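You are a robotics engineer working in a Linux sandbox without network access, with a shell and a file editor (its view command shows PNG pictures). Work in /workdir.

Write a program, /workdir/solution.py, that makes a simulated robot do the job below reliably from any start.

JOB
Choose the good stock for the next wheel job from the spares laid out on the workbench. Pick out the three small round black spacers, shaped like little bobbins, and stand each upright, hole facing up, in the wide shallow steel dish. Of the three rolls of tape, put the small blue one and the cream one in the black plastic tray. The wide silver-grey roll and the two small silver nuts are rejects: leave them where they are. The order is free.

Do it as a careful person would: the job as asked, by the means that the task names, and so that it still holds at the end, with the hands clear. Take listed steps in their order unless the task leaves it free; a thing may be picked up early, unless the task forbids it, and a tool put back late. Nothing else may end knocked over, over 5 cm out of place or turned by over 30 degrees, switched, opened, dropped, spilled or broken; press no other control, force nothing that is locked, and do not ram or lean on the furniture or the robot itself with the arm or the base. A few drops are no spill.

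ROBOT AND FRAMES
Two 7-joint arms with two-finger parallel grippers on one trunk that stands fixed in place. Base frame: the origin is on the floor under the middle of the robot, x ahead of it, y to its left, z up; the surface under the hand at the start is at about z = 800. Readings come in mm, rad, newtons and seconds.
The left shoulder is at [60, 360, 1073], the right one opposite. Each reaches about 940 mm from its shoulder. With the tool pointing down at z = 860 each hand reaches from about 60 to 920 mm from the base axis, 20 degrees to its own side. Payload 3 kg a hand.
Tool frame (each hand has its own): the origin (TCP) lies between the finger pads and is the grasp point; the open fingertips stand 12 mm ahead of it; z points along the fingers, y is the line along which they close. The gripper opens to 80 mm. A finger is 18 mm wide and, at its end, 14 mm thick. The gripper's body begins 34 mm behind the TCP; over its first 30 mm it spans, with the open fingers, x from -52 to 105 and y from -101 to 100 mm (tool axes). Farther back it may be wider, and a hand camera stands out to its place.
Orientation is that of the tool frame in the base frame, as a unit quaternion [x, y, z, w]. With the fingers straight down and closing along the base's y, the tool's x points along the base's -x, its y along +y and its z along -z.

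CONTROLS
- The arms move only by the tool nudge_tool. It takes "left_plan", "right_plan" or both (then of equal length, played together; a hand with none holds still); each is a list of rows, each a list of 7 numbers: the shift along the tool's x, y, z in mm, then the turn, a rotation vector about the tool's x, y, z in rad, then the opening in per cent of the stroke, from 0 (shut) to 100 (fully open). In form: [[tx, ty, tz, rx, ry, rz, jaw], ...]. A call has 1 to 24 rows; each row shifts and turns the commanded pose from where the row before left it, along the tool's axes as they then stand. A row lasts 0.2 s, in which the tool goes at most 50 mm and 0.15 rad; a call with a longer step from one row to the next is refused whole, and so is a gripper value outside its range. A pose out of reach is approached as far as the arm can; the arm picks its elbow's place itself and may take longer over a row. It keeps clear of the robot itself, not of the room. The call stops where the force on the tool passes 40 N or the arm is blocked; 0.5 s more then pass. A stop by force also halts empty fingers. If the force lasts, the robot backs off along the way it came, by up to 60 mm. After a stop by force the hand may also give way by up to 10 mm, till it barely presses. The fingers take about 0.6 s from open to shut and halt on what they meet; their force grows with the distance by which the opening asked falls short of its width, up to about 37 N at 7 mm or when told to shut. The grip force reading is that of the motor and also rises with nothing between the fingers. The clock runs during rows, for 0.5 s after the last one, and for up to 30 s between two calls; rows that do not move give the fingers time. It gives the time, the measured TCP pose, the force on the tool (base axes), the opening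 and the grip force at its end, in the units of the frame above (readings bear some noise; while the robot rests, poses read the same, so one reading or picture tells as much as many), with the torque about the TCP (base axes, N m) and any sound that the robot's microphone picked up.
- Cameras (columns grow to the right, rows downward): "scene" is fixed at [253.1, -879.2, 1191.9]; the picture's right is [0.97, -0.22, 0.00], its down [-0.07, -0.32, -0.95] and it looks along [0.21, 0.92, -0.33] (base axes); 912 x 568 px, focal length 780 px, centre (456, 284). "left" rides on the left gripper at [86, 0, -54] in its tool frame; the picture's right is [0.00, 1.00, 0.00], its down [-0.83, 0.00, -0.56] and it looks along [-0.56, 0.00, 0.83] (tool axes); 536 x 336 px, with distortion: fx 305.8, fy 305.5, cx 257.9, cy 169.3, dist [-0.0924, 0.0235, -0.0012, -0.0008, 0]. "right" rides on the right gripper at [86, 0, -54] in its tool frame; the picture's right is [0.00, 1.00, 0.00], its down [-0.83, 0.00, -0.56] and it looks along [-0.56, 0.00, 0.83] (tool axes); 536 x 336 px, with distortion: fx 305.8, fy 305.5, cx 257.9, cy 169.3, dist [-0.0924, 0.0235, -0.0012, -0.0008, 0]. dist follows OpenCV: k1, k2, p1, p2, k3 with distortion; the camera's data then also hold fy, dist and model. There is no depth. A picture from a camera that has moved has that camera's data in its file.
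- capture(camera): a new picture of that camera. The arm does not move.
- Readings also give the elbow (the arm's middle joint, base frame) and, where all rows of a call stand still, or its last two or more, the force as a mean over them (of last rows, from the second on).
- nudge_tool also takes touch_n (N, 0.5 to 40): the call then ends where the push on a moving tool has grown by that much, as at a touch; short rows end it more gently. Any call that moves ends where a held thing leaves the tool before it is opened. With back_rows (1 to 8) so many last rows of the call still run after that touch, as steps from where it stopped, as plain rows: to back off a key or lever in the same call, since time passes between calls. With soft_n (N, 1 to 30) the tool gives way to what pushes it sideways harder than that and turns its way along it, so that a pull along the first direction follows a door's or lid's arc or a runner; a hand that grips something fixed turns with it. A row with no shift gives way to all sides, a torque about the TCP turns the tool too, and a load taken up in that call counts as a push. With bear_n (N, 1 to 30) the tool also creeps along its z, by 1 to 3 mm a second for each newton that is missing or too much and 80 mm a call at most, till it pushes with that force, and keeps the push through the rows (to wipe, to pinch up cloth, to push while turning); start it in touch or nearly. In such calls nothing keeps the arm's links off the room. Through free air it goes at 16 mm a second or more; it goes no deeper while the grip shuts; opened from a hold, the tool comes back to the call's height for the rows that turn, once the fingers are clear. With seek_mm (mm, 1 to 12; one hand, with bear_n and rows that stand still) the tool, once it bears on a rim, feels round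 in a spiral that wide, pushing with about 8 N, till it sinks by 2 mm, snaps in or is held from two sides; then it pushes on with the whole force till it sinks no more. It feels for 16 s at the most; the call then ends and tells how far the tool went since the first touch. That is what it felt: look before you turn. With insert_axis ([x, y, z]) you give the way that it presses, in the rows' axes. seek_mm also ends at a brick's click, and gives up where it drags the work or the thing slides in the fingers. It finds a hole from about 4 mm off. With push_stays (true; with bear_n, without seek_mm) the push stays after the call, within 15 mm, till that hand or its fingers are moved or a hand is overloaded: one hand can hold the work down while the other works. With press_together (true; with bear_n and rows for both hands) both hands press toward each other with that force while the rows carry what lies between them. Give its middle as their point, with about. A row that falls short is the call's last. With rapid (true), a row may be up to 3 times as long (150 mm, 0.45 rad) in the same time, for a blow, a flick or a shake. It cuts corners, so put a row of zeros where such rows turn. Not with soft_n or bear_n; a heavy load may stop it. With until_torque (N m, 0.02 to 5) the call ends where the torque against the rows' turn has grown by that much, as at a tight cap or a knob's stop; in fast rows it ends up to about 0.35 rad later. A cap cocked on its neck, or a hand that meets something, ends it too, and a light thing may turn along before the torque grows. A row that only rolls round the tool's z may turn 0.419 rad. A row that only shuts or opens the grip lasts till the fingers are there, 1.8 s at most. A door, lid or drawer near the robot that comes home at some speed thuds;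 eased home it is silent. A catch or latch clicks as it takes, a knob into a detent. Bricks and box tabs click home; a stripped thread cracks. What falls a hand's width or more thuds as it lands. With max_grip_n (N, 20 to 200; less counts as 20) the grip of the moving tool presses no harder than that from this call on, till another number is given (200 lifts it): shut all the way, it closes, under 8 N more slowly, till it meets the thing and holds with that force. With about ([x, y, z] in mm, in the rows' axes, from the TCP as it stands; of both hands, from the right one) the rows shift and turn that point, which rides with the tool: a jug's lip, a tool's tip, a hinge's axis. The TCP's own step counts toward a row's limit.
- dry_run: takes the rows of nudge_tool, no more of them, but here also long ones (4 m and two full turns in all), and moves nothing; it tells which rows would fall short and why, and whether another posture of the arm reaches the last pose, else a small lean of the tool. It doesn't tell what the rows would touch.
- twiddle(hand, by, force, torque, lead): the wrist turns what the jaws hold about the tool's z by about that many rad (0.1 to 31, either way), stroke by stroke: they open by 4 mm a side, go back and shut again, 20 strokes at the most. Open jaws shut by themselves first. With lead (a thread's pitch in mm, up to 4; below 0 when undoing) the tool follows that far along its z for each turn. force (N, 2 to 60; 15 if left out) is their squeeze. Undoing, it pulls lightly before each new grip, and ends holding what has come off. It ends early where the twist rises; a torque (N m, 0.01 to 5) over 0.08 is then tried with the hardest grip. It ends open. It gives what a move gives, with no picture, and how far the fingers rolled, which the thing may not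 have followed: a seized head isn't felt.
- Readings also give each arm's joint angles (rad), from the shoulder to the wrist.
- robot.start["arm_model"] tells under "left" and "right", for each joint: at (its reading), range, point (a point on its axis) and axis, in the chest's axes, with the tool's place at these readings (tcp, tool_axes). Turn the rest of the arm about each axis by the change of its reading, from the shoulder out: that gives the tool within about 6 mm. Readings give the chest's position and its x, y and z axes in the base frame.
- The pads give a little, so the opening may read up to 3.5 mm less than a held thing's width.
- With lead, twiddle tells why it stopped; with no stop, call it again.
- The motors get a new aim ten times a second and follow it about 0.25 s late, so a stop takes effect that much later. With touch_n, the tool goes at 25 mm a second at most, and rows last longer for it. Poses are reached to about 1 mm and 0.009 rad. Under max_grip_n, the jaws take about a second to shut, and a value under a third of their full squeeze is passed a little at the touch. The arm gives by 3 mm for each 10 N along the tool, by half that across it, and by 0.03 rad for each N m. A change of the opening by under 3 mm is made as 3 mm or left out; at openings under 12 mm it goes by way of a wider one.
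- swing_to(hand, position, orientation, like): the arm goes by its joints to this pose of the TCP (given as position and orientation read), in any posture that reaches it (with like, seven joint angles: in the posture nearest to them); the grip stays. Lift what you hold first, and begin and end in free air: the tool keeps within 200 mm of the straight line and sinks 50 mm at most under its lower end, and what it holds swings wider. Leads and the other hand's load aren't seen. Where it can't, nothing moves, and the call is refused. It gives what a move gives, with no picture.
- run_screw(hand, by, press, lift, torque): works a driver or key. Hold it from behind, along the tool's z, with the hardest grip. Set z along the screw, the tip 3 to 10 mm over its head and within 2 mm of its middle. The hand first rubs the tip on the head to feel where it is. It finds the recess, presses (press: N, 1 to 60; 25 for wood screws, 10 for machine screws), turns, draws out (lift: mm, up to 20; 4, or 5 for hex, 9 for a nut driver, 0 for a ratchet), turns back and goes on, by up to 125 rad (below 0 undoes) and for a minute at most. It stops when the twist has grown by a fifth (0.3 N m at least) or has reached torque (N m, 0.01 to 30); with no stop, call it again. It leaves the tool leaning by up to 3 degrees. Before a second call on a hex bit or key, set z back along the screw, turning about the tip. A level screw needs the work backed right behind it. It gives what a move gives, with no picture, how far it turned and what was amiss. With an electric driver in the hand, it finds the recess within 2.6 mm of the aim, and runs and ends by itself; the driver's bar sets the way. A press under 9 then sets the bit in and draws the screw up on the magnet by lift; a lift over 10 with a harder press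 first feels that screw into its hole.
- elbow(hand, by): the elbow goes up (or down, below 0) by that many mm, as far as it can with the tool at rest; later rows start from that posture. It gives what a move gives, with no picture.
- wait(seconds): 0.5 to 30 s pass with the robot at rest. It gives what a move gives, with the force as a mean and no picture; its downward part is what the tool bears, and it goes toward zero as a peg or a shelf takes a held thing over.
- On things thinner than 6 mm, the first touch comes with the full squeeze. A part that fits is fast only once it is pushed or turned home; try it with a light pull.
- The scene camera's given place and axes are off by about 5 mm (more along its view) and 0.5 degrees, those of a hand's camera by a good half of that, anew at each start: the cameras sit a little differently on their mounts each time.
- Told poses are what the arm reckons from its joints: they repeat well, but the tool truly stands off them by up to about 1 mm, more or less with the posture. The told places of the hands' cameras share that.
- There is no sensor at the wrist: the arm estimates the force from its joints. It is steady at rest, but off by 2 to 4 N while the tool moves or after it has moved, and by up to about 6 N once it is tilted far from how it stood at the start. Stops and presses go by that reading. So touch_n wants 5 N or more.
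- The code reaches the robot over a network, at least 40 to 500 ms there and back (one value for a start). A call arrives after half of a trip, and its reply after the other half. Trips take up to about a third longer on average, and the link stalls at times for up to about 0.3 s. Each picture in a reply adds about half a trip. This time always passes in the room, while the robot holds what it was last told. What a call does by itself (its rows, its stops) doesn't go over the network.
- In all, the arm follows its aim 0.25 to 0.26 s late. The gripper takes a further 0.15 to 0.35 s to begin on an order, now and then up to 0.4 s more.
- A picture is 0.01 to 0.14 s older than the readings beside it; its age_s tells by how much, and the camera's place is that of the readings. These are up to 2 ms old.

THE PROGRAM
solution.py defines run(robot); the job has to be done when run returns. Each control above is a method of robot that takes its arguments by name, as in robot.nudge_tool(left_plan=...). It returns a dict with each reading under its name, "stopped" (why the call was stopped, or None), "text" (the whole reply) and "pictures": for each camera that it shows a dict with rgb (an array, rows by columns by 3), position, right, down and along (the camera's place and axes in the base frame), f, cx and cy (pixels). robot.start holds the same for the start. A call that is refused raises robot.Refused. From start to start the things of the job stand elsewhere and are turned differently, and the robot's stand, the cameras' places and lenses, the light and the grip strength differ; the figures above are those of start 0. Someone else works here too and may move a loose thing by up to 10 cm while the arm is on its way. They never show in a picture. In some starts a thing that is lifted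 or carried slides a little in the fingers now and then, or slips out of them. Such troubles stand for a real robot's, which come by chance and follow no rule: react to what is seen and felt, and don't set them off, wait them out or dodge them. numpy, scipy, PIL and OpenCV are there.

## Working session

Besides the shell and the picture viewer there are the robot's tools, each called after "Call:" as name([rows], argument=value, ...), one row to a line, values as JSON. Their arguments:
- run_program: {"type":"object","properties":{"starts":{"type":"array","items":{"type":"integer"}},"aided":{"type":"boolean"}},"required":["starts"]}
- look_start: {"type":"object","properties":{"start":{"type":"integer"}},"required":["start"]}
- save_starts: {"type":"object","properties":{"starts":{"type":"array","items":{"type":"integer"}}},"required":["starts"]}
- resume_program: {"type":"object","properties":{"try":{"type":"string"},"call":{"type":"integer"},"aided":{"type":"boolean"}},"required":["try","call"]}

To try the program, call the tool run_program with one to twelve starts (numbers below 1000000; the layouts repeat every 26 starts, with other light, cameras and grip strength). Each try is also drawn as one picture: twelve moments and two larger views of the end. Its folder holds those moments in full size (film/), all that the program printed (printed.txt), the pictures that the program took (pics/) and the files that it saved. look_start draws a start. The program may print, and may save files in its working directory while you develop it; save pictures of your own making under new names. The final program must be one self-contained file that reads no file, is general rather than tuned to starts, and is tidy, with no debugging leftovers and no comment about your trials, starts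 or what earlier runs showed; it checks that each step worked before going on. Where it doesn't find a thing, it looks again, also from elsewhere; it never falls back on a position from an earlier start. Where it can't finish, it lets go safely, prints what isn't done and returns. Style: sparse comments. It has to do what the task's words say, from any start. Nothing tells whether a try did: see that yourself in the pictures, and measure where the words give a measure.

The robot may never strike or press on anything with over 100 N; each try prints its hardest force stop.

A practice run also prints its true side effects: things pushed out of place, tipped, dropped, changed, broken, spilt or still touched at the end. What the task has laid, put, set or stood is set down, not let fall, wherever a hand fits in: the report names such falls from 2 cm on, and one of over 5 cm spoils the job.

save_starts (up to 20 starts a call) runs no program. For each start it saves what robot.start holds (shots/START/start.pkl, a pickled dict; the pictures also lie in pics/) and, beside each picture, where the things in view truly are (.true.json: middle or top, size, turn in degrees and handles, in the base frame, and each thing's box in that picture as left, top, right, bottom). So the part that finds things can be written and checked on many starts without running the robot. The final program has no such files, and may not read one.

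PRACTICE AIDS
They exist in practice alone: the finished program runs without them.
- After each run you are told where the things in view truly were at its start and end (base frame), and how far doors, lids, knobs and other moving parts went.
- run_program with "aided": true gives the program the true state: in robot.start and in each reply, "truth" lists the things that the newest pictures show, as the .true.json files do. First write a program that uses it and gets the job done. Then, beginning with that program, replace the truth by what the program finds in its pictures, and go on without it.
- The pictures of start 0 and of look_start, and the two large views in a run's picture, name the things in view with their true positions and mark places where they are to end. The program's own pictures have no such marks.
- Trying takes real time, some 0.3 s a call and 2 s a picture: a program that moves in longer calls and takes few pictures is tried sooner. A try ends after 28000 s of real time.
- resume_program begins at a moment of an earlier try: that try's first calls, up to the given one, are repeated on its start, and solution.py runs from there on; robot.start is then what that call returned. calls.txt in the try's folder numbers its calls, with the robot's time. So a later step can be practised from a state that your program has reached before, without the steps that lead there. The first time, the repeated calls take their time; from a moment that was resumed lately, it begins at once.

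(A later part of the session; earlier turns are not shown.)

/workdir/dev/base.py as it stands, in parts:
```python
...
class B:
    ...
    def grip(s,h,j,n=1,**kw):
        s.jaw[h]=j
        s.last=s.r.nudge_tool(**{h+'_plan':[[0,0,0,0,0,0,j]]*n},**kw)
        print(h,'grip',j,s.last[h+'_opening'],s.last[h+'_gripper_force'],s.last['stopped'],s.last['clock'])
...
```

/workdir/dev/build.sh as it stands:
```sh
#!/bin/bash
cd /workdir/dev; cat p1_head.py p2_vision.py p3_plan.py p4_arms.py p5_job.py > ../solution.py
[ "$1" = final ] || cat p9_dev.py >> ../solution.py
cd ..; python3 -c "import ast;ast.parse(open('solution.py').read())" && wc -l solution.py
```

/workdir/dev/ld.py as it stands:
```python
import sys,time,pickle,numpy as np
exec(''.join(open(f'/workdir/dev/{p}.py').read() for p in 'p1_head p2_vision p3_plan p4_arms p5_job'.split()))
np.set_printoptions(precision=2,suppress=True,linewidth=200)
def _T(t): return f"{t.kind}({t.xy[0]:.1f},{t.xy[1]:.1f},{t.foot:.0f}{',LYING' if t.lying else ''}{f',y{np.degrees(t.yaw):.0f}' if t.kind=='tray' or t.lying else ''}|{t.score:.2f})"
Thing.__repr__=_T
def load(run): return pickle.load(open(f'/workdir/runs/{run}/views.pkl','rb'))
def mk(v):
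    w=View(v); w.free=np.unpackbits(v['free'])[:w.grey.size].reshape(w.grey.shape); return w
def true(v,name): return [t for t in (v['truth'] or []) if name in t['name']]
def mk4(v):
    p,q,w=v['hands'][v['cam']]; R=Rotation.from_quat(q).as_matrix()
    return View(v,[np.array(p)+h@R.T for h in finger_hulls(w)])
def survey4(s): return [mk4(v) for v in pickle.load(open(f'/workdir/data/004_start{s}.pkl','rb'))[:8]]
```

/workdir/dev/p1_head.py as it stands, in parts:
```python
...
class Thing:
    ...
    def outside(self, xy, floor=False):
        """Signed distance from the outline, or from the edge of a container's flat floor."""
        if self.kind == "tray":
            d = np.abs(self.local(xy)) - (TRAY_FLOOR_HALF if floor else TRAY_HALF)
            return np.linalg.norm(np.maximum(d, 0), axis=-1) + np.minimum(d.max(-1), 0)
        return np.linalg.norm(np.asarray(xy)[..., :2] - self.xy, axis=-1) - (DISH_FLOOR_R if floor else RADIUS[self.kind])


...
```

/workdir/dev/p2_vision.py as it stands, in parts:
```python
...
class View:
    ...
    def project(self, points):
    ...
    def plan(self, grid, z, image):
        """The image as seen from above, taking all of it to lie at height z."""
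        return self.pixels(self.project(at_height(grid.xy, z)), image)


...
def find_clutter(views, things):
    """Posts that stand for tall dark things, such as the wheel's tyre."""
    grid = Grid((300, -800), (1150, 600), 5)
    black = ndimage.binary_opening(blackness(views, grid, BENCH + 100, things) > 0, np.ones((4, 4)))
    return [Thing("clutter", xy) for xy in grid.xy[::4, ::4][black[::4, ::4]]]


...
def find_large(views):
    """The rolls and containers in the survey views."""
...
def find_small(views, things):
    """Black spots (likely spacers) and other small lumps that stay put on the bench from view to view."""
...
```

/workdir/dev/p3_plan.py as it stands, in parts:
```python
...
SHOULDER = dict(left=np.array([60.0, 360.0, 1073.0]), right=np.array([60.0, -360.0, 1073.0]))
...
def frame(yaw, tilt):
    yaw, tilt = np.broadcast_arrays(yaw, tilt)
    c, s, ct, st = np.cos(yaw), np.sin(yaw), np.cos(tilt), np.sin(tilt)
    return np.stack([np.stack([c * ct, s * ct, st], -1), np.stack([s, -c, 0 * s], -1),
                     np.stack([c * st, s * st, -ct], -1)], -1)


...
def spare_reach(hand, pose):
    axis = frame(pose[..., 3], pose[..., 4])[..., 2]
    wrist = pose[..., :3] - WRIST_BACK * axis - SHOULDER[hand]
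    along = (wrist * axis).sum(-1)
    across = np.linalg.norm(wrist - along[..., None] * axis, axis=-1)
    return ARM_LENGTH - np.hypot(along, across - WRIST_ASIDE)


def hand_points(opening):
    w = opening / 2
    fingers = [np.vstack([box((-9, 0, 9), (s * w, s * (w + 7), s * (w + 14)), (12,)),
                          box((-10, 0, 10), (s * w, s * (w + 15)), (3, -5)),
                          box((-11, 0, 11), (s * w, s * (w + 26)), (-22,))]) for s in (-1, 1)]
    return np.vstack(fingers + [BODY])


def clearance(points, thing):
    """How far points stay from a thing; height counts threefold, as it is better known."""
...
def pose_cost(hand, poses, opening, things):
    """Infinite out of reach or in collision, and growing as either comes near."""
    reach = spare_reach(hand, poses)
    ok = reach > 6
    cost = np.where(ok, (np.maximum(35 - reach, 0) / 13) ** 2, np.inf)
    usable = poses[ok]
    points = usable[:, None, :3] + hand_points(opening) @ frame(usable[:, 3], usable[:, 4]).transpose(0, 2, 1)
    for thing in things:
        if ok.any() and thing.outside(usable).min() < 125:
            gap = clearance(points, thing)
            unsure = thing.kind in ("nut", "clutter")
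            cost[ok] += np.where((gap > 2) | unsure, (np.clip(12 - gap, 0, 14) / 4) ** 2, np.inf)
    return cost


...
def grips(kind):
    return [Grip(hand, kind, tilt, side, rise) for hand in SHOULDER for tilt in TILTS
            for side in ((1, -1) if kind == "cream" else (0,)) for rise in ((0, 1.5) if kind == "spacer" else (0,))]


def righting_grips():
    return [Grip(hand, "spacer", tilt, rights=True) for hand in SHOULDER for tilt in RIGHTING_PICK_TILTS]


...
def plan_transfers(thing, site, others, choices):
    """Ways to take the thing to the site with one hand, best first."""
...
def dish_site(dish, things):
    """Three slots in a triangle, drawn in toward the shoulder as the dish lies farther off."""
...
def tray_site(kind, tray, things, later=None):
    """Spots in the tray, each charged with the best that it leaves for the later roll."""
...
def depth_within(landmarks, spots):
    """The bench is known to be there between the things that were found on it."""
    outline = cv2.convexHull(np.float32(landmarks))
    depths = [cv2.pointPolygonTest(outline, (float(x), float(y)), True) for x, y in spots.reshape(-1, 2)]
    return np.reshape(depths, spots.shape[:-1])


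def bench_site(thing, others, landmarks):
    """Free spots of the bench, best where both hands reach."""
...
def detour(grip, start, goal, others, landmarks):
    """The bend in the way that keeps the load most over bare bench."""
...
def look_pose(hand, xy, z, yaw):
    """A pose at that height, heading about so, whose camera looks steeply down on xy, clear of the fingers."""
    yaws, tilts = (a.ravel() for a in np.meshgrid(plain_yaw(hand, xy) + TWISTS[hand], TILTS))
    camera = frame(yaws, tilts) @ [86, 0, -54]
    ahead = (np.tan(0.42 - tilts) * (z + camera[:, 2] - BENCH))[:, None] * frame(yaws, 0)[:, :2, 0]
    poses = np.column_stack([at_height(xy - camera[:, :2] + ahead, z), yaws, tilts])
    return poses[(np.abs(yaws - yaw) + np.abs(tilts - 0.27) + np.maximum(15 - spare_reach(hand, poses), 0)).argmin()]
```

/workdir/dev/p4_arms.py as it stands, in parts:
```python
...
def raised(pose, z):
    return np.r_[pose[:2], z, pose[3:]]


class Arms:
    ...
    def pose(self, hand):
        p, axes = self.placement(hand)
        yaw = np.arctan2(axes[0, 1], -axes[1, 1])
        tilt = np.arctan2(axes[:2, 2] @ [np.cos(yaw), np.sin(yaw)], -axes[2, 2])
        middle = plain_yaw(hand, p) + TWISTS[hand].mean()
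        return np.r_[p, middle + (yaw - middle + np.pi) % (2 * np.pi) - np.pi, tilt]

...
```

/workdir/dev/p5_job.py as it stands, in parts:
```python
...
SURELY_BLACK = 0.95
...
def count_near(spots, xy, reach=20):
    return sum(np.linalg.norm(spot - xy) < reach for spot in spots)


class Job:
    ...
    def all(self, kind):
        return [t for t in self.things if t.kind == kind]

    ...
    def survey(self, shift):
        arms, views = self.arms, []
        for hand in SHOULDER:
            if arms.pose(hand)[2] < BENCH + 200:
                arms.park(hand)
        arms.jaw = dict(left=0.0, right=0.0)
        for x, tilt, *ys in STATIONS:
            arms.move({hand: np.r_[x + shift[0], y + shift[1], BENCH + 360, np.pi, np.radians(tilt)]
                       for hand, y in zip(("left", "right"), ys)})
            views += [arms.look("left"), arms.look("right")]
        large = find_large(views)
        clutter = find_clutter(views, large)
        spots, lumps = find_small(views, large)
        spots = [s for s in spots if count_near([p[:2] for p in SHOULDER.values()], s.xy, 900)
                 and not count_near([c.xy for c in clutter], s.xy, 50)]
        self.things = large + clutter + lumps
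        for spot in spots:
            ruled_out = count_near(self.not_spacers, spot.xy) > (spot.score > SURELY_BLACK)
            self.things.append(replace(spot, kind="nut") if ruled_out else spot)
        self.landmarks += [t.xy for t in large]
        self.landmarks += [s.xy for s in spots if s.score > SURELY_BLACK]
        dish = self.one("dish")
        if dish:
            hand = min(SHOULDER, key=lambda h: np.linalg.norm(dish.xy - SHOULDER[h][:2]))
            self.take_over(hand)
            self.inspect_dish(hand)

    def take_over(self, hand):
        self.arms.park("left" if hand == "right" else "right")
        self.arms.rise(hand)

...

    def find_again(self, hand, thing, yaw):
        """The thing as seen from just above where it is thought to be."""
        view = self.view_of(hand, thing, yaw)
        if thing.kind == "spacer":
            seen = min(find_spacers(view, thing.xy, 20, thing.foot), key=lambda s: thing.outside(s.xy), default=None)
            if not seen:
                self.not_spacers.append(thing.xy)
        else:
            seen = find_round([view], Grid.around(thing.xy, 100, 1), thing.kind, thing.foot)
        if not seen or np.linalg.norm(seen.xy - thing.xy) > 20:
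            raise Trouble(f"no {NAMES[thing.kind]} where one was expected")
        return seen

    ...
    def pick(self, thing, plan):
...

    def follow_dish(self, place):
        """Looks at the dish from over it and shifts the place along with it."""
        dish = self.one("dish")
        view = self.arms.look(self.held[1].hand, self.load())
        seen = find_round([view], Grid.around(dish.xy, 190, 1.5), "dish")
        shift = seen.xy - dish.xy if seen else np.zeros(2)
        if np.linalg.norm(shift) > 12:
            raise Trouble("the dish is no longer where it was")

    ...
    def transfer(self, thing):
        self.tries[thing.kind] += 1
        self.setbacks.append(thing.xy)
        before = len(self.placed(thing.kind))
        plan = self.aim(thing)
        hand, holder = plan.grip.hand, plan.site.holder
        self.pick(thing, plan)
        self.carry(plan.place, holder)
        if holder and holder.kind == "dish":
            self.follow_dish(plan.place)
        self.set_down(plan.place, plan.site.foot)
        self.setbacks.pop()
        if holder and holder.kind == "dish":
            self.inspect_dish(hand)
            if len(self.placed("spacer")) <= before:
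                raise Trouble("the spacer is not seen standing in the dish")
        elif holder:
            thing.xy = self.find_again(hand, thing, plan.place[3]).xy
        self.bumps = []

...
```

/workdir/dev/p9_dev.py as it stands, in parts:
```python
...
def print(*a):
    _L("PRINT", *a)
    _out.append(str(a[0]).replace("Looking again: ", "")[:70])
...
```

```bash
cd /workdir && cat > dev/ed.py <<'E'
def edit(p, pairs):
    p='/workdir/dev/'+p; s=open(p).read()
    for a,b in pairs:
        assert s.count(a)==1,(p,a,s.count(a))
        s=s.replace(a,b)
    open(p,'w').write(s)
E
python3 - <<'E'
exec(open('/workdir/dev/ed.py').read())
edit('p5_job.py',[
('''        spots = [s for s in spots if count_near([p[:2] for p in SHOULDER.values()], s.xy, 900)
                 and not count_near([c.xy for c in clutter], s.xy, 50)]
        self.things = large + clutter + lumps
        for spot in spots:
            ruled_out = count_near(self.not_spacers, spot.xy) > (spot.score > SURELY_BLACK)
            self.things.append(replace(spot, kind="nut") if ruled_out else spot)
        self.landmarks += [t.xy for t in large]
        self.landmarks += [s.xy for s in spots if s.score > SURELY_BLACK]
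''','''        spots = [s for s in spots if count_near([p[:2] for p in SHOULDER.values()], s.xy, 900)]
        self.landmarks += [t.xy for t in large] + [s.xy for s in spots if s.score > SURELY_BLACK]
        self.things = large + clutter + lumps
        self.things += [s if self.may_be_spacer(s) else replace(s, kind="nut") for s in spots]
'''),
('''    def take_over(self, hand):''','''    def may_be_spacer(self, spot):
        if spot.score > SURELY_BLACK:
            return count_near(self.not_spacers, spot.xy) < 2
        return (not count_near(self.not_spacers, spot.xy) and not count_near([c.xy for c in self.all("clutter")], spot.xy, 120)
                and len(self.landmarks) > 2 and depth_within(self.landmarks, spot.xy) > -100)

    def take_over(self, hand):'''),
('''    def follow_dish(self, place):
        """Looks at the dish from over it and shifts the place along with it."""
''','''    def check_dish(self):
'''),
('''        shift = seen.xy - dish.xy if seen else np.zeros(2)
        if np.linalg.norm(shift) > 12:
''','''        if seen and np.linalg.norm(seen.xy - dish.xy) > 12:
'''),
('self.follow_dish(plan.place)','self.check_dish()'),
])
E
bash dev/build.sh; python3 - <<'E'
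exec(open('/workdir/dev/ld.py').read())
V=survey4(0); L=find_large(V); C=find_clutter(V,L); sp,lu=find_small(V,L); th=L+C+lu+sp[:3]; lm=[t.xy for t in L+sp[:3]]
g=lambda k:[t for t in th if t.kind==k]
for t in g('spacer')+g('blue')+g('cream'):
    t0=time.time(); o=[x for x in th if x is not t]
    site=dish_site(g('dish')[0],o) if t.kind=='spacer' else tray_site(t.kind,g('tray')[0],o,'cream' if t.kind=='blue' else None)
    p=plan_transfers(t,site,o,grips(t.kind))[0]; t1=time.time()
    b=detour(p.grip,raised(p.pick,867),raised(p.place,867),[x for x in o if x is not site.holder],lm)
    print(t,p.grip,p.cost,p.pick,p.place,b,look_pose(p.grip.hand,t.xy,890,p.pick[3]),f'{t1-t0:.1f} {time.time()-t1:.1f}')
t=g('spacer')[0]; t.lying=True; o=[x for x in th if x is not t]
for yaw in (0,1,2):
    t.yaw=yaw; p=plan_transfers(t,bench_site(t,o,lm),o,righting_grips())[0]; print(p.grip,p.cost,p.pick,p.place)
E
```

```text
1018 solution.py
spacer(398.7,-108.2,800|1.10) Grip(hand='right', kind='spacer', tilt=np.float64(0.0), side=0, rise=0, rights=False) 0.4355487549563761 [ 398.73 -108.19  813.8     4.48    0.  ] [ 526.76 -316.63  827.8     3.93    0.  ] [-25.61  41.69   0.     0.     0.  ] [408.65 -66.49 890.     4.48   0.26] 5.3 0.0
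spacer(540.6,-33.1,800|1.10) Grip(hand='right', kind='spacer', tilt=np.float64(0.0), side=0, rise=0, rights=False) 0.4355487549563761 [540.64 -33.14 813.8    4.44   0.  ] [ 526.76 -316.63  827.8     3.93    0.  ] [ 0. -0.  0.  0.  0.] [552.29   8.11 890.     4.44   0.26] 5.3 0.0
spacer(339.0,230.8,800|1.10) Grip(hand='right', kind='spacer', tilt=np.float64(0.0), side=0, rise=0, rights=False) 0.4355487549563761 [339.01 230.81 813.8    4.97   0.  ] [ 526.76 -316.63  827.8     3.93    0.  ] [-59.45 101.98  -0.    -0.    -0.  ] [328.12 272.26 890.     4.97   0.26] 5.2 0.0
blue(555.7,58.0,800|0.86) Grip(hand='left', kind='blue', tilt=np.float64(0.0), side=0, rise=0, rights=False) 0.0 [555.73  58.03 815.5    2.59   0.  ] [813.01 202.94 819.5    2.94   0.  ] [45.66 39.27  0.    0.    0.  ] [592.34  35.73 890.     2.59   0.26] 24.2 0.0
cream(428.4,290.3,800|0.74) Grip(hand='left', kind='cream', tilt=np.float64(0.0), side=-1, rise=0, rights=False) 0.0 [437.14 336.48 817.     2.95   0.  ] [821.28 241.05 821.     2.93   0.  ] [ 69.19 -49.82   0.     0.     0.  ] [470.52 282.34 890.     2.95   0.26] 19.4 0.0
Grip(hand='left', kind='spacer', tilt=np.float64(-0.3490658503988659), side=0, rise=0.0, rights=True) 0.4212819725244123 [ 395.82 -108.19  816.15    3.14   -0.35] [433.49 -98.74 816.57   3.29   0.82]
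Grip(hand='left', kind='spacer', tilt=np.float64(-0.3490658503988659), side=0, rise=0.0, rights=True) 0.4733374628403498 [ 400.31 -105.74  816.15    1.     -0.35] [ 421.85 -107.98  816.57    1.19    0.82]
Grip(hand='right', kind='spacer', tilt=np.float64(-0.3490658503988659), side=0, rise=0.0, rights=True) 0.507699467211467 [ 399.94 -110.84  816.15    5.14   -0.35] [422.   -91.96 816.57   5.07   0.82]
```

```bash
cd /workdir && python3 - <<'E'
exec(open('/workdir/dev/ed.py').read())
edit('p3_plan.py',[
('''    """Infinite out of reach or in collision, and growing as either comes near."""
    reach = spare_reach(hand, poses)
    ok = reach > 6
    cost = np.where(ok, (np.maximum(35 - reach, 0) / 13) ** 2, np.inf)
    usable = poses[ok]
    points = usable[:, None, :3] + hand_points(opening) @ frame(usable[:, 3], usable[:, 4]).transpose(0, 2, 1)
    for thing in things:
        if ok.any() and thing.outside(usable).min() < 125:
            gap = clearance(points, thing)
            unsure = thing.kind in ("nut", "clutter")
            cost[ok] += np.where((gap > 2) | unsure, (np.clip(12 - gap, 0, 14) / 4) ** 2, np.inf)
''','''    """For poses of one height and tilt: infinite out of reach or in collision, and growing as either comes near."""
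    reach = spare_reach(hand, poses)
    cost = np.where(reach > 6, (np.maximum(35 - reach, 0) / 13) ** 2, np.inf)
    _, _, z, _, tilt = poses[0, 0]
    points = hand_points(opening)
    offsets = points @ frame(0, tilt).T
    for thing in things:
        low = z + offsets[:, 2] < thing.top + 4
        if not low.any():
            continue
        near = np.isfinite(cost) & (thing.outside(poses) < np.linalg.norm(offsets[low, :2], axis=1).max() + 12)
        gap = clearance(poses[near][:, None, :3] + points[low] @ frame(poses[near][:, 3], tilt).transpose(0, 2, 1), thing)
        unsure = thing.kind in ("nut", "clutter")
        cost[near] += np.where((gap > 2) | unsure, (np.clip(12 - gap, 0, 14) / 4) ** 2, np.inf)
'''),
])
E
bash dev/build.sh; python3 - <<'E'
exec(open('/workdir/dev/ld.py').read())
V=survey4(0); L=find_large(V); C=find_clutter(V,L); sp,lu=find_small(V,L); th=L+C+lu+sp[:3]; lm=[t.xy for t in L+sp[:3]]
g=lambda k:[t for t in th if t.kind==k]
for t in g('spacer')[:1]+g('blue')+g('cream'):
    t0=time.time(); o=[x for x in th if x is not t]
    site=dish_site(g('dish')[0],o) if t.kind=='spacer' else tray_site(t.kind,g('tray')[0],o,'cream' if t.kind=='blue' else None)
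    p=plan_transfers(t,site,o,grips(t.kind))[0]; t1=time.time()
    print(t,p.grip,p.cost,p.pick,p.place,f'{t1-t0:.1f}')
E
```

```text
1021 solution.py
spacer(398.7,-108.2,800|1.10) Grip(hand='right', kind='spacer', tilt=np.float64(0.0), side=0, rise=0, rights=False) 0.4355487549563761 [ 398.73 -108.19  813.8     4.48    0.  ] [ 526.76 -316.63  827.8     3.93    0.  ] 5.5
blue(555.7,58.0,800|0.86) Grip(hand='left', kind='blue', tilt=np.float64(0.0), side=0, rise=0, rights=False) 0.0 [555.73  58.03 815.5    2.59   0.  ] [813.01 202.94 819.5    2.94   0.  ] 8.0
cream(428.4,290.3,800|0.74) Grip(hand='left', kind='cream', tilt=np.float64(0.0), side=-1, rise=0, rights=False) 0.0 [437.14 336.48 817.     2.95   0.  ] [821.28 241.05 821.     2.93   0.  ] 7.0
```

Call:
run_program(starts=[0,1,2,3], aided=true)

```text
start 0: the program ran to its end; ended at 286 s after 133 calls; force stops 0; side effects: none; picture: runs/007_start0/film.png
truly, at the start (base frame, mm): hub spacer middle [339.0, 227.0, 805.0], turned -152.0 degrees; dish top [517.0, -343.0, 814.0], turned -75.0 degrees; hub spacer middle [542.0, -36.0, 805.0], turned -107.0 degrees; hub spacer middle [398.0, -112.0, 805.0], turned -127.0 degrees; insulating tape middle [557.0, 55.0, 809.0], turned 65.0 degrees; tray top [809.0, 244.0, 804.0], turned 167.0 degrees; masking tape middle [428.0, 289.0, 812.0], turned -170.0 degrees; duct tape middle [415.0, 128.0, 824.0], turned 104.0 degrees; spare eight mm nut middle [598.0, 319.0, 803.0], turned 116.0 degrees; spare eight mm nut middle [509.0, -83.0, 803.0], turned -176.0 degrees; parts dish middle [517.0, -343.0, 821.0], turned -75.0 degrees; parts tray middle [809.0, 244.0, 820.0], turned 167.0 degrees
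truly, at the end (base frame, mm): hub spacer middle [528.0, -369.0, 819.0], turned 132.0 degrees; dish top [517.0, -343.0, 814.0], turned -75.0 degrees; hub spacer middle [492.0, -343.0, 819.0], turned -140.0 degrees; hub spacer middle [530.0, -317.0, 819.0], turned -158.0 degrees; insulating tape middle [811.0, 203.0, 813.0], turned 85.0 degrees; tray top [809.0, 244.0, 804.0], turned 167.0 degrees; masking tape middle [836.0, 303.0, 816.0], turned -166.0 degrees; duct tape middle [415.0, 128.0, 824.0], turned 104.0 degrees; spare eight mm nut middle [598.0, 319.0, 803.0], turned 116.0 degrees; spare eight mm nut middle [509.0, -83.0, 803.0], turned -176.0 degrees; parts dish middle [517.0, -343.0, 821.0], turned -75.0 degrees
truly, parts that move: degreaser spray trigger turns from 0 (shut) to 20 (open) degrees: -0 at the start, -0 to -0 on the way, -0 at the end
stopped in row 4 (right hand): the held thing left the tool; the comma / Done.

start 1: the program ran to its end; ended at 895 s after 385 calls; force stops 0; side effects: spacer tipped; picture: runs/007_start1/film.png
truly, at the start (base frame, mm): hub spacer middle [584.0, 90.0, 805.0], turned -29.0 degrees; dish top [937.0, -332.0, 814.0], turned -53.0 degrees; hub spacer middle [422.0, 110.0, 805.0], turned -143.0 degrees; hub spacer middle [627.0, 44.0, 805.0], turned 78.0 degrees; insulating tape middle [620.0, -297.0, 809.0], turned 133.0 degrees; tray top [868.0, 304.0, 804.0], turned -123.0 degrees; masking tape middle [398.0, -2.0, 812.0], turned -49.0 degrees; duct tape middle [533.0, -90.0, 824.0], turned 142.0 degrees; spare eight mm nut middle [644.0, 232.0, 803.0], turned 108.0 degrees; spare eight mm nut middle [718.0, 59.0, 803.0], turned -174.0 degrees; parts dish middle [937.0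, -332.0, 821.0], turned -53.0 degrees
truly, at the end (base frame, mm): hub spacer middle [929.0, -357.0, 819.0], turned -38.0 degrees; dish top [937.0, -332.0, 814.0], turned -53.0 degrees; hub spacer middle [925.0, -312.0, 819.0], turned 116.0 degrees; hub spacer middle [901.0, -332.0, 819.0], turned 6.0 degrees; insulating tape middle [905.0, 240.0, 813.0], turned 175.0 degrees; tray top [868.0, 304.0, 804.0], turned -123.0 degrees; masking tape middle [827.0, 309.0, 816.0], turned -7.0 degrees; duct tape middle [533.0, -90.0, 824.0], turned 142.0 degrees; spare eight mm nut middle [644.0, 232.0, 803.0], turned 108.0 degrees; spare eight mm nut middle [718.0, 59.0, 803.0], turned -174.0 degrees
stopped in row 5 (right hand): the held thing left the tool; the comma / stopped in row 13 (right hand): the held thing left the tool; the comm / stopped in row 16 (right hand): the held thing left the tool; the comm / a move was refused: row 1 steps farther than a row can; nothing moved / the fingers missed the spacer / the fingers missed the spacer / Done.

start 2: the program ran to its end; ended at 274 s after 128 calls; force stops 0; side effects: none; picture: runs/007_start2/film.png
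truly, at the start (base frame, mm): hub spacer middle [513.0, 87.0, 805.0], turned 48.0 degrees; dish top [899.0, -432.0, 814.0], turned 104.0 degrees; hub spacer middle [641.0, -152.0, 805.0], turned 156.0 degrees; hub spacer middle [768.0, -122.0, 805.0], turned 17.0 degrees; insulating tape middle [594.0, -251.0, 809.0], turned 152.0 degrees; tray top [783.0, 314.0, 804.0], turned -33.0 degrees; masking tape middle [405.0, 74.0, 812.0], turned 49.0 degrees; duct tape middle [534.0, -74.0, 824.0], turned 103.0 degrees; spare eight mm nut middle [684.0, -52.0, 803.0], turned 62.0 degrees; spare eight mm nut middle [912.0, -58.0, 803.0], turned 107.0 degrees; parts tray middle [783.0, 314.0, 820.0], turned -33.0 degrees
truly, at the end (base frame, mm): hub spacer middle [893.0, -451.0, 819.0], turned -4.0 degrees; dish top [899.0, -432.0, 814.0], turned 104.0 degrees; hub spacer middle [867.0, -429.0, 819.0], turned 141.0 degrees; hub spacer middle [897.0, -407.0, 819.0], turned -6.0 degrees; insulating tape middle [859.0, 365.0, 813.0], turned -164.0 degrees; tray top [783.0, 314.0, 804.0], turned -33.0 degrees; masking tape middle [787.0, 285.0, 816.0], turned 83.0 degrees; duct tape middle [534.0, -74.0, 824.0], turned 103.0 degrees; spare eight mm nut middle [684.0, -52.0, 803.0], turned 62.0 degrees; spare eight mm nut middle [912.0, -58.0, 803.0], turned 107.0 degrees
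Done.

start 3: the program ran to its end; ended at 452 s after 212 calls; force stops 0; side effects: none; picture: runs/007_start3/film.png
truly, at the start (base frame, mm): hub spacer middle [443.0, 445.0, 805.0], turned -2.0 degrees; hub spacer middle [577.0, 249.0, 805.0], turned 129.0 degrees; hub spacer middle [586.0, -1.0, 805.0], turned -12.0 degrees; insulating tape middle [461.0, -123.0, 809.0], turned -89.0 degrees; tray top [840.0, 288.0, 804.0], turned 159.0 degrees; masking tape middle [466.0, 274.0, 812.0], turned 162.0 degrees; duct tape middle [456.0, 58.0, 824.0], turned 95.0 degrees; spare eight mm nut middle [571.0, 376.0, 803.0], turned 31.0 degrees; spare eight mm nut middle [495.0, -39.0, 803.0], turned -141.0 degrees; wooden chock middle [717.0, -399.0, 838.0], turned -94.0 degrees
truly, at the end (base frame, mm): hub spacer middle [441.0, -392.0, 819.0], turned -77.0 degrees; dish top [468.0, -396.0, 814.0], turned -156.0 degrees; hub spacer middle [475.0, -418.0, 819.0], turned 52.0 degrees; hub spacer middle [484.0, -376.0, 819.0], turned -83.0 degrees; insulating tape middle [816.0, 216.0, 813.0], turned -51.0 degrees; tray top [840.0, 288.0, 804.0], turned 159.0 degrees; masking tape middle [834.0, 329.0, 816.0], turned 170.0 degrees; duct tape middle [456.0, 58.0, 824.0], turned 95.0 degrees; spare eight mm nut middle [571.0, 376.0, 803.0], turned 31.0 degrees; spare eight mm nut middle [495.0, -39.0, 803.0], turned -141.0 degrees; parts dish middle [468.0, -396.0, 821.0], turned -156.0 degrees
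truly, parts that move: freehub body turns from 0 (shut) to 360 (open) degrees: 0 at the start, 0 to 0 on the way, 0 at the end; degreaser spray trigger turns from 0 (shut) to 20 (open) degrees: -0 at the start, -0 to -0 on the way, -0 at the end
the spacer is not seen standing in the dish / the spacer did not meet the surface where it should / no spacer where one was expected / Done.
```

```bash
cd /workdir && cat > dev/lg.sh <<'E'
#!/bin/bash
# brief log: plans, looks, truths, prints, stops and jaw moves
grep -vE " l n.* r n|dry every" runs/$1/log.txt | grep -E "^(PLAN|LOOK|DISH|PRINT|SURVEY|Trace|   TRUE)|stopped|dry| n1 |thud|sound" | sed -E 's/stopped in row ([0-9]+) \([a-z]+ hand\): the force on the tool changed.*/TOUCH/; s/; the commanded pose.*//; s/F\[[^]]*\]//; s/spare eight mm //; s/^SURVEY.*tray\([^)]*\),? ?/SURVEY /' | cut -c1-${2:-200}
E
chmod +x dev/lg.sh; dev/lg.sh 007_start1 | grep -v TOUCH | head -150
```

```text
   TRUE hub spacer (584.0, 90.0, 805.0) 0
   TRUE hub spacer (422.0, 110.0, 805.0) 0
   TRUE hub spacer (627.0, 44.0, 805.0) 0
   TRUE insulating tape (620.0, -297.0, 809.0) 0
   TRUE masking tape (398.0, -2.0, 812.0) 0
   TRUE duct tape (533.0, -90.0, 824.0) 0
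   TRUE nut (644.0, 232.0, 803.0) 0
   TRUE nut (718.0, 59.0, 803.0) 0
   TRUE parts tray (868.0, 304.0, 820.0) 0
   TRUE parts dish (937.0, -332.0, 821.0) 0
   TRUE wooden chock (1100.0, -314.0, 838.0) 0
DISH dish(935.8,-332.3,800|0.61) []
SURVEY spacer(628.0,46.8,800|1.10), spacer(422.4,112.4,800|1.10), spacer(585.0,92.7,800|1.10), spacer(457.2,19.4,800|0.64)] 9 4
PLAN spacer(628.0,46.8,800|1.10) right tilt20 side0 rise0 rightsFalse c2.6 [628.01  46.83 816.15   6.9    0.35] [ 899.78 -332.3   830.15    6.32    0.35] dish(935.8,-332.3,800|0.61)
LOOK spacer(628.0,46.8,800|1.10) -> spacer(626.1,42.2,800|0.78)
  #23 t51.4 r n1 [626.2, 42.1, 816.1] w14.7   
  #25 t55.0 r n17 [666.0, -12.1, 868.8] w0.0   stopped in row 5 (right hand): the held thing left the tool
PRINT Looking again: stopped in row 5 (right hand): the held thing left the tool
   TRUE hub spacer (642.0, 23.0, 805.0) 0
DISH dish(936.0,-332.5,800|0.58) []
SURVEY spacer(423.7,113.0,800|1.10), spacer(585.3,92.9,800|1.10), spacer(643.9,25.3,800|1.09), spacer(457.3,19.2,800|0.74), spacer(430.7,126.7,800|0.64)] 6 8
PLAN spacer(423.7,113.0,800|1.10) right tilt20 side0 rise0 rightsFalse c3.5 [423.69 113.02 816.15   4.23   0.35] [ 899.97 -332.45  830.15    6.32    0.35] dish(936.0,-332.5,800|0.58)
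LOOK spacer(423.7,113.0,800|1.10) -> spacer(422.2,112.0,800|0.87)
  #53 t125.9 r n1 [422.0, 111.4, 815.5] w14.1   
  #56 t136.1 r n19 [847.9, -267.8, 867.4] w0.0   stopped in row 13 (right hand): the held thing left the tool
PRINT Looking again: stopped in row 13 (right hand): the held thing left the tool
   TRUE hub spacer (834.0, -240.0, 807.0) 90
DISH dish(935.9,-332.5,800|0.57) []
SURVEY spacer(586.2,93.2,800|1.10), spacer(643.9,26.4,800|1.10), spacer(837.3,-238.0,800|1.10), spacer(457.3,19.5,800|0.74), spacer(592.7,106.7,800|0.63), spacer(455.6,35.0,800|0.60)] 10 11
PLAN spacer(586.2,93.2,800|1.10) right tilt20 side0 rise0 rightsFalse c3.8 [586.21  93.22 816.15   4.2    0.35] [ 899.88 -332.46  830.15    6.32    0.35] dish(935.9,-332.5,800|0.57)
LOOK spacer(586.2,93.2,800|1.10) -> spacer(583.6,92.4,800|0.87)
  #83 t203.3 r n1 [583.2, 92.7, 816.6] w14.7   
  #85 t209.1 r n19 [679.1, -143.3, 869.6] w0.0   stopped in row 16 (right hand): the held thing left the tool
PRINT Looking again: stopped in row 16 (right hand): the held thing left the tool
   TRUE hub spacer (670.0, -124.0, 805.0) 0
DISH dish(935.8,-332.4,800|0.58) []
SURVEY spacer(643.9,26.2,800|1.10), spacer(837.0,-237.8,800|1.10), spacer(671.7,-120.8,800|1.10), spacer(457.2,19.4,800|0.79)] 8 13
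PLAN spacer(643.9,26.2,800|1.10) right tilt20 side0 rise0 rightsFalse c2.6 [643.93  26.19 816.15   6.87   0.35] [ 899.77 -332.38  830.15    6.32    0.35] dish(935.8,-332.4,800|0.58)
LOOK spacer(643.9,26.2,800|1.10) -> spacer(641.6,21.2,800|0.79)
  #112 t273.8 r n1 [642.1, 20.8, 816.4] w14.7   
   TRUE hub spacer (902.0, -332.0, 858.0) 0
  #120 t293.8 r n1 [899.5, -332.3, 830.4] w22.7   
   TRUE hub spacer (901.0, -332.0, 819.0) 0
DISH dish(935.0,-333.4,800|0.58) [spacer(900.4,-333.4,814|0.86)]
  #124 dry right hand would fall short: row 2, 3 (row 2: joint 3, 7 at its end (1 is at the shoulder); short by 74.0 mm and 0.017 rad; another posture of the arm reaches the last pose)
  #125 dry right hand would fall short: row 1, 2, 3, 4, 5 (row 1: joint 3, 7 at its end (1 is at the shoulder); short by 20.0 mm and 0.087 rad; another posture of the arm reaches the last pose)
  #126 dry right hand would fall short: row 2, 3 (row 2: joint 3, 7 at its end (1 is at the shoulder); short by 73.0 mm and 0.017 rad; another posture of the arm reaches the last pose)
PLAN spacer(837.0,-237.8,800|1.10) right tilt35 side0 rise0 rightsFalse c8.2 [ 836.99 -237.77  816.79    6.26    0.61] [ 922.99 -317.44  830.79    6.16    0.61] dish(935.0,-333.4,800|0.58)
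LOOK spacer(837.0,-237.8,800|1.10) -> spacer(832.9,-241.3,800,LYING,y160|0.81)
PLAN spacer(832.9,-241.3,800,LYING,y160|1.10) right tilt-20 side0 rise0.0 rightsTrue c1.6 [ 830.2  -240.32  816.15    2.79   -0.35] [656.39  19.27 816.57   2.41   0.82] None
LOOK spacer(832.9,-241.3,800,LYING,y160|1.10) -> spacer(836.1,-241.0,800,LYING,y160|0.83)
  #138 t326.9 r n1 [833.7, -240.5, 815.7] w14.1   
  #144 t343.4 r n1 [656.4, 18.7, 814.8] w23.0   
  #146 dry right hand would fall short: row 1, 2, 3, 4, 6, 7, 8 (row 1: the arm is stretched; short by 1.0 mm and 0.873 rad; another posture of the arm reaches the last pose)
  #147 dry right hand would fall short: row 1, 2, 3, 4, 7, 8 (row 1: the arm is stretched; short by 1.0 mm and 0.855 rad; another posture of the arm reaches the last pose)
  #148 dry right hand would fall short: row 1, 2, 3, 4, 6, 7, 8 (row 1: the arm is stretched; short by 1.0 mm and 0.873 rad; another posture of the arm reaches the last pose)
  #149 dry right hand would fall short: row 1, 2, 3, 4, 5, 6, 7, 8 (row 1: the arm is stretched; short by 2.0 mm and 0.785 rad; another posture of the arm reaches the last pose)
  #150 dry right hand would fall short: row 1, 2, 3, 4, 7, 8 (row 1: the arm is stretched; short by 1.0 mm and 0.855 rad; another posture of the arm reaches the last pose)
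  #151 dry right hand would fall short: row 1, 2, 3, 4, 6, 7, 8 (row 1: the arm is stretched; short by 1.0 mm and 0.838 rad; another posture of the arm reaches the last pose)
PLAN spacer(650.1,24.4,800|1.10) right tilt0 side0 rise0 rightsFalse c0.0 [650.11  24.43 813.8    3.72   0.  ] [650.    25.   813.8    3.72   0.  ] None
   TRUE hub spacer (655.0, 20.0, 805.0) 180
LOOK spacer(650.1,24.4,800|1.10) -> spacer(656.3,22.0,800|0.86)
  #158 t363.3 r n1 [656.0, 22.2, 814.2] w15.0   
  #164 t375.5 r n1 [650.2, 25.3, 813.8] w23.0   
  #166 dry right hand would fall short: row 3, 4, 5, 6 (row 3: joint 3, 7 at its end (1 is at the shoulder); short by 2.0 mm and 0.087 rad; another posture of the arm reaches the last pose)
  #167 dry right hand would fall short: row 3, 4, 5, 6, 7 (row 3: joint 3, 7 at its end (1 is at the shoulder); short by 2.0 mm and 0.157 rad; another posture of the arm reaches the last pose)
  #168 dry right hand would fall short: row 3, 4, 5, 6 (row 3: joint 3, 7 at its end (1 is at the shoulder); short by 2.0 mm and 0.087 rad; another posture of the arm reaches the last pose)
  #169 dry right hand would fall short: row 4 (row 4: joint 3, 7 at its end (1 is at the shoulder); short by 13.0 mm and 0.017 rad; another posture of the arm reaches the last pose)
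  #170 dry right hand would fall short: row 3, 4, 5, 6, 7 (row 3: joint 3, 7 at its end (1 is at the shoulder); short by 2.0 mm and 0.157 rad; another posture of the arm reaches the last pose)
  #171 dry right hand would fall short: row 3, 4, 5, 6 (row 3: joint 3, 7 at its end (1 is at the shoulder); short by 2.0 mm and 0.07 rad; another posture of the arm reaches the last pose)
PLAN spacer(650.2,25.3,800|1.10) right tilt0 side0 rise0 rightsFalse c0.0 [650.2   25.3  813.8    3.72   0.  ] [650.    25.   813.8    3.72   0.  ] None
   TRUE hub spacer (649.0, 24.0, 805.0) 180
LOOK spacer(650.2,25.3,800|1.10) -> spacer(649.5,26.1,800|0.85)
  #178 t392.2 r n1 [649.5, 26.5, 813.9] w14.7   
  #184 t404.3 r n1 [649.5, 25.1, 813.8] w22.7   
  #186 dry right hand would fall short: row 3, 4, 5, 6 (row 3: joint 3, 7 at its end (1 is at the shoulder); short by 1.0 mm and 0.07 rad; another posture of the arm reaches the last pose)
  #187 dry right hand would fall short: row 3, 4, 5, 6, 7 (row 3: joint 3, 7 at its end (1 is at the shoulder); short by 2.0 mm and 0.157 rad; another posture of the arm reaches the last pose)
  #188 dry right hand would fall short: row 3, 4, 5, 6 (row 3: joint 3, 7 at its end (1 is at the shoulder); short by 1.0 mm and 0.07 rad; another posture of the arm reaches the last pose)
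PLAN spacer(649.5,25.1,800|1.10) right tilt35 side0 rise0 rightsFalse c8.2 [649.5   25.1  816.79   6.69   0.61] [ 922.99 -317.44  830.79    6.16    0.61] dish(935.0,-333.4,800|0.58)
LOOK spacer(649.5,25.1,800|1.10) -> spacer(647.1,22.8,800|0.82)
  #196 t427.5 r n1 [647.6, 24.6, 820.9] w14.7   
PRINT Looking again: a move was refused: row 1 steps farther than a row can; nothing moved
  #205 t448.2 r n1 [650.5, 24.9, 820.8] w22.7   
   TRUE hub spacer (651.0, 25.0, 805.0) 180
DISH dish(935.7,-332.2,800|0.60) [spacer(899.9,-331.2,814|0.94)]
SURVEY spacer(653.0,28.0,800|1.10), spacer(672.0,-120.9,800|1.10), spacer(457.3,19.2,800|0.75), spacer(653.2,42.7,800|0.64), spacer(899.9,-331.2,814|0.94)] 7 10
  #226 dry right hand would fall short: row 3 (row 3: joint 3, 7 at its end (1 is at the shoulder); short by 38.0 mm and 0.017 rad; another posture of the arm reaches the last pose)
  #227 dry right hand would fall short: row 2, 3, 4, 5 (row 2: joint 3, 7 at its end (1 is at the shoulder); short by 9.0 mm and 0.052 rad; another posture of the arm reaches the last pose)
  #228 dry right hand would fall short: row 3 (row 3: joint 3, 7 at its end (1 is at the shoulder); short by 37.0 mm and 0.017 rad; another posture of the arm reaches the last pose)
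PLAN spacer(672.0,-120.9,800|1.10) right tilt30 side0 rise0 rightsFalse c7.5 [ 672.01 -120.87  816.69    6.48    0.52] [ 923.71 -312.16  830.69    6.16    0.52] dish(935.7,-332.2,800|0.60)
LOOK spacer(672.0,-120.9,800|1.10) -> spacer(668.7,-125.3,800|0.81)
  #235 t516.9 r n1 [668.7, -124.7, 825.9] w0.0   
  #236 t518.5 r n1 [668.7, -124.7, 825.9] w32.0   
PRINT Looking again: the fingers missed the spacer
DISH dish(935.7,-332.4,800|0.60) [spacer(900.0,-331.3,814|0.94)]
SURVEY spacer(672.2,-120.9,800|1.10), spacer(652.8,28.3,800|1.10), spacer(457.1,20.0,800|0.75), spacer(656.8,42.7,800|0.62), spacer(900.0,-331.3,814|0.94)] 9 7
PLAN blue(621.4,-294.2,800|0.86) left tilt30 side0 rise0 rightsFalse c3.5 [ 621.35 -294.2   821.01   -0.86    0.52] [904.53 239.36 825.01  -0.14   0.52] tray(861.6,305.4,800,y57|0.87)
LOOK blue(621.4,-294.2,800|0.86) -> blue(619.0,-297.9,800|0.95)
  #268 t607.5 l n1 [619.5, -298.0, 821.3] w61.1   
  #275 t626.9 l n1 [905.1, 239.7, 825.1] w72.0   
   TRUE insulating tape (905.0, 240.0, 813.0) 0
LOOK blue(905.1,239.7,804|0.86) -> blue(904.8,238.9,804|0.85)
PLAN cream(398.7,0.0,800|0.71) left tilt0 side1 rise0 rightsFalse c0.0 [364.52 -32.19 817.     2.33   0.  ] [822.93 262.52 821.     3.08   0.  ] tray(861.6,305.4,800,y57|0.87)
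LOOK cream(398.7,0.0,800|0.71) -> cream(398.9,-0.8,800|0.69)
  #286 t650.6 l n1 [364.3, -33.3, 817.2] w18.6   
  #293 t671.2 l n1 [823.0, 262.2, 820.7] w29.4   
   TRUE masking tape (827.0, 309.0, 816.0) 0
   TRUE ball tin (1054.0, 560.0, 809.0) 0
LOOK cream(826.7,309.0,804|0.71) -> cream(826.6,310.2,804|0.74)
PLAN spacer(672.2,-120.9,800|1.10) right tilt25 side0 rise0 rightsFalse c5.4 [ 672.16 -120.86  816.48    6.66    0.44] [ 923.7  -312.42  830.48    6.34    0.44] dish(935.7,-332.4,800|0.60)
LOOK spacer(672.2,-120.9,800|1.10) -> spacer(668.9,-125.4,800|0.82)
  #306 t703.2 r n1 [669.0, -122.7, 841.6] w0.0   
  #307 t704.8 r n1 [669.0, -122.8, 841.6] w32.0   
PRINT Looking again: the fingers missed the spacer
DISH dish(935.8,-332.2,800|0.58) [spacer(900.0,-331.1,814|0.93)]
SURVEY spacer(671.4,-120.9,800|1.10), spacer(653.0,28.0,800|1.09), spacer(900.0,-331.1,814|0.93)] 9 4
PLAN spacer(653.0,28.0,800|1.09) right tilt25 side0 rise0 rightsFalse c5.4 [653.04  28.03 816.48   6.86   0.44] [ 923.82 -312.16  830.48    6.34    0.44] dish(935.8,-332.2,800|0.58)
LOOK spacer(653.0,28.0,800|1.09) -> spacer(650.4,23.5,800|0.81)
  #334 t771.9 r n1 [650.1, 23.9, 816.9] w14.1   
   TRUE hub spacer (925.0, -312.0, 855.0) 180
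   TRUE rag (1326.0, -477.0, 802.0) None
  #342 t790.9 r n1 [924.1, -312.4, 833.1] w22.7   
   TRUE hub spacer (925.0, -312.0, 819.0) 180
DISH dish(934.8,-333.4,800|0.58) [spacer(900.4,-333.2,814|0.85), spacer(923.8,-313.5,814|0.78)]
PLAN spacer(671.4,-120.9,800|1.10) right tilt25 side0 rise0 rightsFalse c7.4 [ 671.44 -120.94  816.48    6.66    0.44] [ 926.84 -357.42  830.48    6.29    0.44] dish(934.8,-333.4,800|0.58)
LOOK spacer(671.4,-120.9,800|1.10) -> spacer(668.6,-125.5,800|0.75)
  #352 t808.4 r n1 [668.5, -125.1, 816.0] w14.7   
   TRUE hub spacer (928.0, -357.0, 859.0) 1
  #360 t827.2 r n1 [927.4, -357.7, 830.3] w22.7   
   TRUE hub spacer (929.0, -357.0, 819.0) 0
DISH dish(934.8,-333.4,800|0.58) [spacer(900.3,-333.3,814|0.86), spacer(923.7,-313.6,814|0.76), spacer(927.7,-357.8,814|0.71)]
DISH dish(935.7,-332.2,800|0.60) [spacer(899.8,-331.3,814|0.93), spacer(923.5,-311.6,814|0.92), spacer(927.4,-355.7,814|0.62)]
SURVEY spacer(899.8,-331.3,814|0.93), spacer(923.5,-311.6,814|0.92), spacer(927.4,-355.7,814|0.62)] 7 3
PRINT Done.
```

```bash
cd /workdir && dev/lg.sh 007_start0 | grep -v TOUCH | sed -n '12,30p'; echo; dev/lg.sh 007_start3 | sed -n '11,62p'; python3 - <<'E'
exec(open('/workdir/dev/ld.py').read())
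from PIL import Image
ims=[]
for run in ('006_start0','007_start1'):
  for i,v in enumerate(load(run)):
    if v['tag'] not in ('close_look','find_again'): continue
    w=mk(v)
    for t in true(v,'hub spacer'):
        uv=w.project(np.array(t['centre']))
        if 30<uv[0]<500 and 30<uv[1]<230 and np.linalg.norm(np.array(t['centre'])-w.origin)<200:
            x,y=uv.astype(int); c=v['rgb'][y-30:y+30,x-30:x+30]; c=np.uint8(255*(np.clip(c/140,0,1))**.55)
            c=cv2.resize(c,None,fx=4,fy=4,interpolation=cv2.INTER_CUBIC); cv2.putText(c,f"{run[2:]} {i} t{t['tilt']} y{t['yaw']}",(2,14),0,.45,(255,0,0)); ims.append((t['tilt'],c))
ims=[c for t,c in sorted(ims,key=lambda a:-a[0])][:18]
while len(ims)%6: ims.append(ims[0]*0)
Image.fromarray(np.vstack([np.hstack(ims[i:i+6]) for i in range(0,len(ims),6)])).save('/tmp/plot.png')
E
```

```text
DISH dish(515.2,-342.9,800|0.64) []
SURVEY spacer(398.9,-108.3,800|1.10), spacer(542.3,-32.9,800|1.10), spacer(339.2,230.5,800|1.10)] 39 237
PLAN spacer(398.9,-108.3,800|1.10) right tilt0 side0 rise0 rightsFalse c0.4 [ 398.86 -108.31  813.8     4.48    0.  ] [ 527.15 -318.95  827.8     3.93    0.  ] dish(515.2,-342.9,800|0.64)
LOOK spacer(398.9,-108.3,800|1.10) -> spacer(398.0,-113.5,800|0.86)
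  #22 t46.3 r n1 [398.2, -114.0, 814.1] w14.2   
   TRUE hub spacer (528.0, -317.0, 857.0) 0
  #26 t54.4 r n4 [527.1, -319.1, 839.6] w0.0  6 stopped in row 4 (right hand): the held thing left the tool
PRINT Looking again: stopped in row 4 (right hand): the held thing left the tool
   TRUE hub spacer (530.0, -317.0, 819.0) 0
DISH dish(514.9,-343.0,800|0.65) [spacer(527.8,-316.1,814|0.93)]
SURVEY spacer(541.4,-33.0,800|1.10), spacer(339.1,230.6,800|1.10), spacer(508.9,-78.9,800|0.70), spacer(527.8,-316.1,814|0.93)] 35 238
PLAN spacer(541.4,-33.0,800|1.10) right tilt0 side0 rise0 rightsFalse c0.6 [541.44 -33.02 813.8    3.74   0.  ] [ 490.88 -342.98  827.8     3.18    0.  ] dish(514.9,-343.0,800|0.65)
LOOK spacer(541.4,-33.0,800|1.10) -> spacer(540.3,-37.6,800|0.92)
  #51 t107.6 r n1 [541.0, -37.8, 813.7] w14.9   
   TRUE hub spacer (493.0, -343.0, 856.0) 1
  #58 t122.2 r n1 [490.3, -343.3, 827.7] w22.9   
   TRUE hub spacer (492.0, -343.0, 819.0) 0
DISH dish(515.3,-342.9,800|0.65) [spacer(527.7,-316.1,814|0.95), spacer(488.3,-343.3,814|0.80)]
PLAN spacer(339.1,230.6,800|1.10) right tilt0 side0 rise0 rightsFalse c0.8 [339.12 230.57 813.8    3.05   0.  ] [ 527.28 -366.93  827.8     1.91    0.  ] dish(515.3,-342.9,800|0.65)

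   TRUE parts tray (840.0, 288.0, 820.0) 0
   TRUE freehub body (1023.0, -430.0, 931.0) None
   TRUE rag (807.0, -662.0, 802.0) None
DISH dish(465.4,-396.1,800|0.75) []
SURVEY spacer(442.8,445.0,800|1.10), spacer(575.9,249.3,800|1.10), spacer(584.5,-0.1,800|1.10)] 49 175
PLAN spacer(442.8,445.0,800|1.10) left tilt25 side0 rise0 rightsFalse c3.2 [442.83 444.96 816.48   0.57   0.44] [ 441.39 -392.1   830.48   -0.75    0.44] dish(465.4,-396.1,800|0.75)
LOOK spacer(442.8,445.0,800|1.10) -> spacer(442.6,444.7,800|0.89)
  #25 t50.7 l n1 [442.9, 445.1, 816.8] w14.5   
   TRUE hub spacer (441.0, -392.0, 858.0) 0
  #32 t71.8 l n12 [440.9, -392.1, 830.7] w14.5  5 TOUCH
  #33 t73.3 l n7 [441.1, -392.2, 830.7] w14.5  5 TOUCH
  #34 t74.5 l n1 [440.5, -391.4, 830.7] w22.7   
   TRUE hub spacer (441.0, -392.0, 819.0) 0
DISH dish(468.8,-395.7,800|0.75) [spacer(440.4,-391.1,814|0.79)]
PLAN spacer(575.9,249.3,800|1.10) right tilt8 side0 rise0 rightsFalse c1.6 [575.87 249.26 814.94   6.8    0.14] [ 476.77 -419.74  828.94    5.44    0.14] dish(468.8,-395.7,800|0.75)
LOOK spacer(575.9,249.3,800|1.10) -> spacer(580.0,249.2,800|0.86)
  #50 t114.9 r n1 [580.4, 249.0, 815.7] w14.7   
   TRUE hub spacer (475.0, -417.0, 858.0) 0
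  #56 t131.8 r n12 [476.5, -419.8, 829.9] w14.7  5 TOUCH
  #57 t133.1 r n7 [476.6, -419.8, 829.9] w14.7  5 TOUCH
  #58 t134.7 r n1 [476.6, -419.8, 829.9] w22.9   
   TRUE hub spacer (475.0, -418.0, 819.0) 0
DISH dish(470.0,-398.6,800|0.75) [spacer(441.9,-394.3,814|0.76)]
PRINT Looking again: the spacer is not seen standing in the dish
DISH dish(466.1,-395.4,800|0.76) [spacer(437.5,-390.3,814|0.81)]
SURVEY spacer(584.5,-0.1,800|1.10), spacer(437.5,-390.3,814|0.81)] 48 178
PLAN spacer(584.5,-0.1,800|1.10) right tilt0 side0 rise0 rightsFalse c0.7 [584.46  -0.14 813.8    3.04   0.  ] [ 474.09 -419.39  827.8     2.3     0.  ] dish(466.1,-395.4,800|0.76)
LOOK spacer(584.5,-0.1,800|1.10) -> spacer(582.9,1.2,800|0.88)
  #86 t192.4 r n1 [582.5, 0.8, 813.6] w15.0   
   TRUE hub spacer (476.0, -422.0, 858.0) 0
  #91 t204.2 r n4 [474.2, -419.2, 837.3] w14.3  6 TOUCH
  #92 t205.0 r n1 [474.1, -419.7, 837.2] w14.3  6 
  #93 t206.2 r n14 [474.2, -419.7, 837.2] w14.3  5 TOUCH
PRINT Looking again: the spacer did not meet the surface where it should
  #97 t216.8 r n13 [499.6, -199.0, 813.2] w14.3  5 TOUCH
  #98 t218.1 r n6 [499.7, -199.2, 813.2] w14.3  5 TOUCH
  #99 t219.6 r n1 [499.8, -199.2, 813.2] w23.1   
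   TRUE hub spacer (502.0, -202.0, 805.0) 0
DISH dish(465.6,-396.9,800|0.76) [spacer(437.5,-390.4,814|0.81)]
SURVEY spacer(501.4,-201.6,800|1.10), spacer(437.5,-390.4,814|0.81)] 49 191
PLAN spacer(501.4,-201.6,800|1.10) right tilt0 side0 rise0 rightsFalse c1.0 [ 501.38 -201.61  813.8     4.01    0.  ] [ 481.63 -376.93  827.8     3.63    0.  ] dish(465.6,-396.9,800|0.76)
LOOK spacer(501.4,-201.6,800|1.10) -> spacer(499.2,-202.9,800|0.89)
  #124 t267.7 r n1 [499.3, -202.5, 813.2] w14.3   
   TRUE hub spacer (484.0, -376.0, 859.0) 0
  #129 t277.8 r n12 [482.1, -376.7, 826.8] w14.3  5 TOUCH
  #130 t279.0 r n6 [482.0, -376.8, 826.8] w14.3  5 TOUCH
  #131 t280.2 r n1 [482.0, -376.8, 826.8] w23.1   
   TRUE hub spacer (484.0, -376.0, 819.0) 0
DISH dish(464.9,-396.1,800|0.76) [spacer(437.5,-391.3,814|0.82), spacer(481.5,-375.1,814|0.78), spacer(472.7,-417.6,814|0.77)]
PLAN blue(459.6,-123.1,800|0.93) left tilt0 side0 rise0 rightsFalse c0.0 [ 459.63 -123.14  815.5     2.26    0.  ] [815.75 216.86 819.5    2.95   0.  ] tray(834.1,286.9,800,y159|0.90)
LOOK blue(459.6,-123.1,800|0.93) -> blue(461.7,-122.9,800|0.97)
  #144 t312.0 l n1 [461.7, -123.0, 815.6] w60.5   
```

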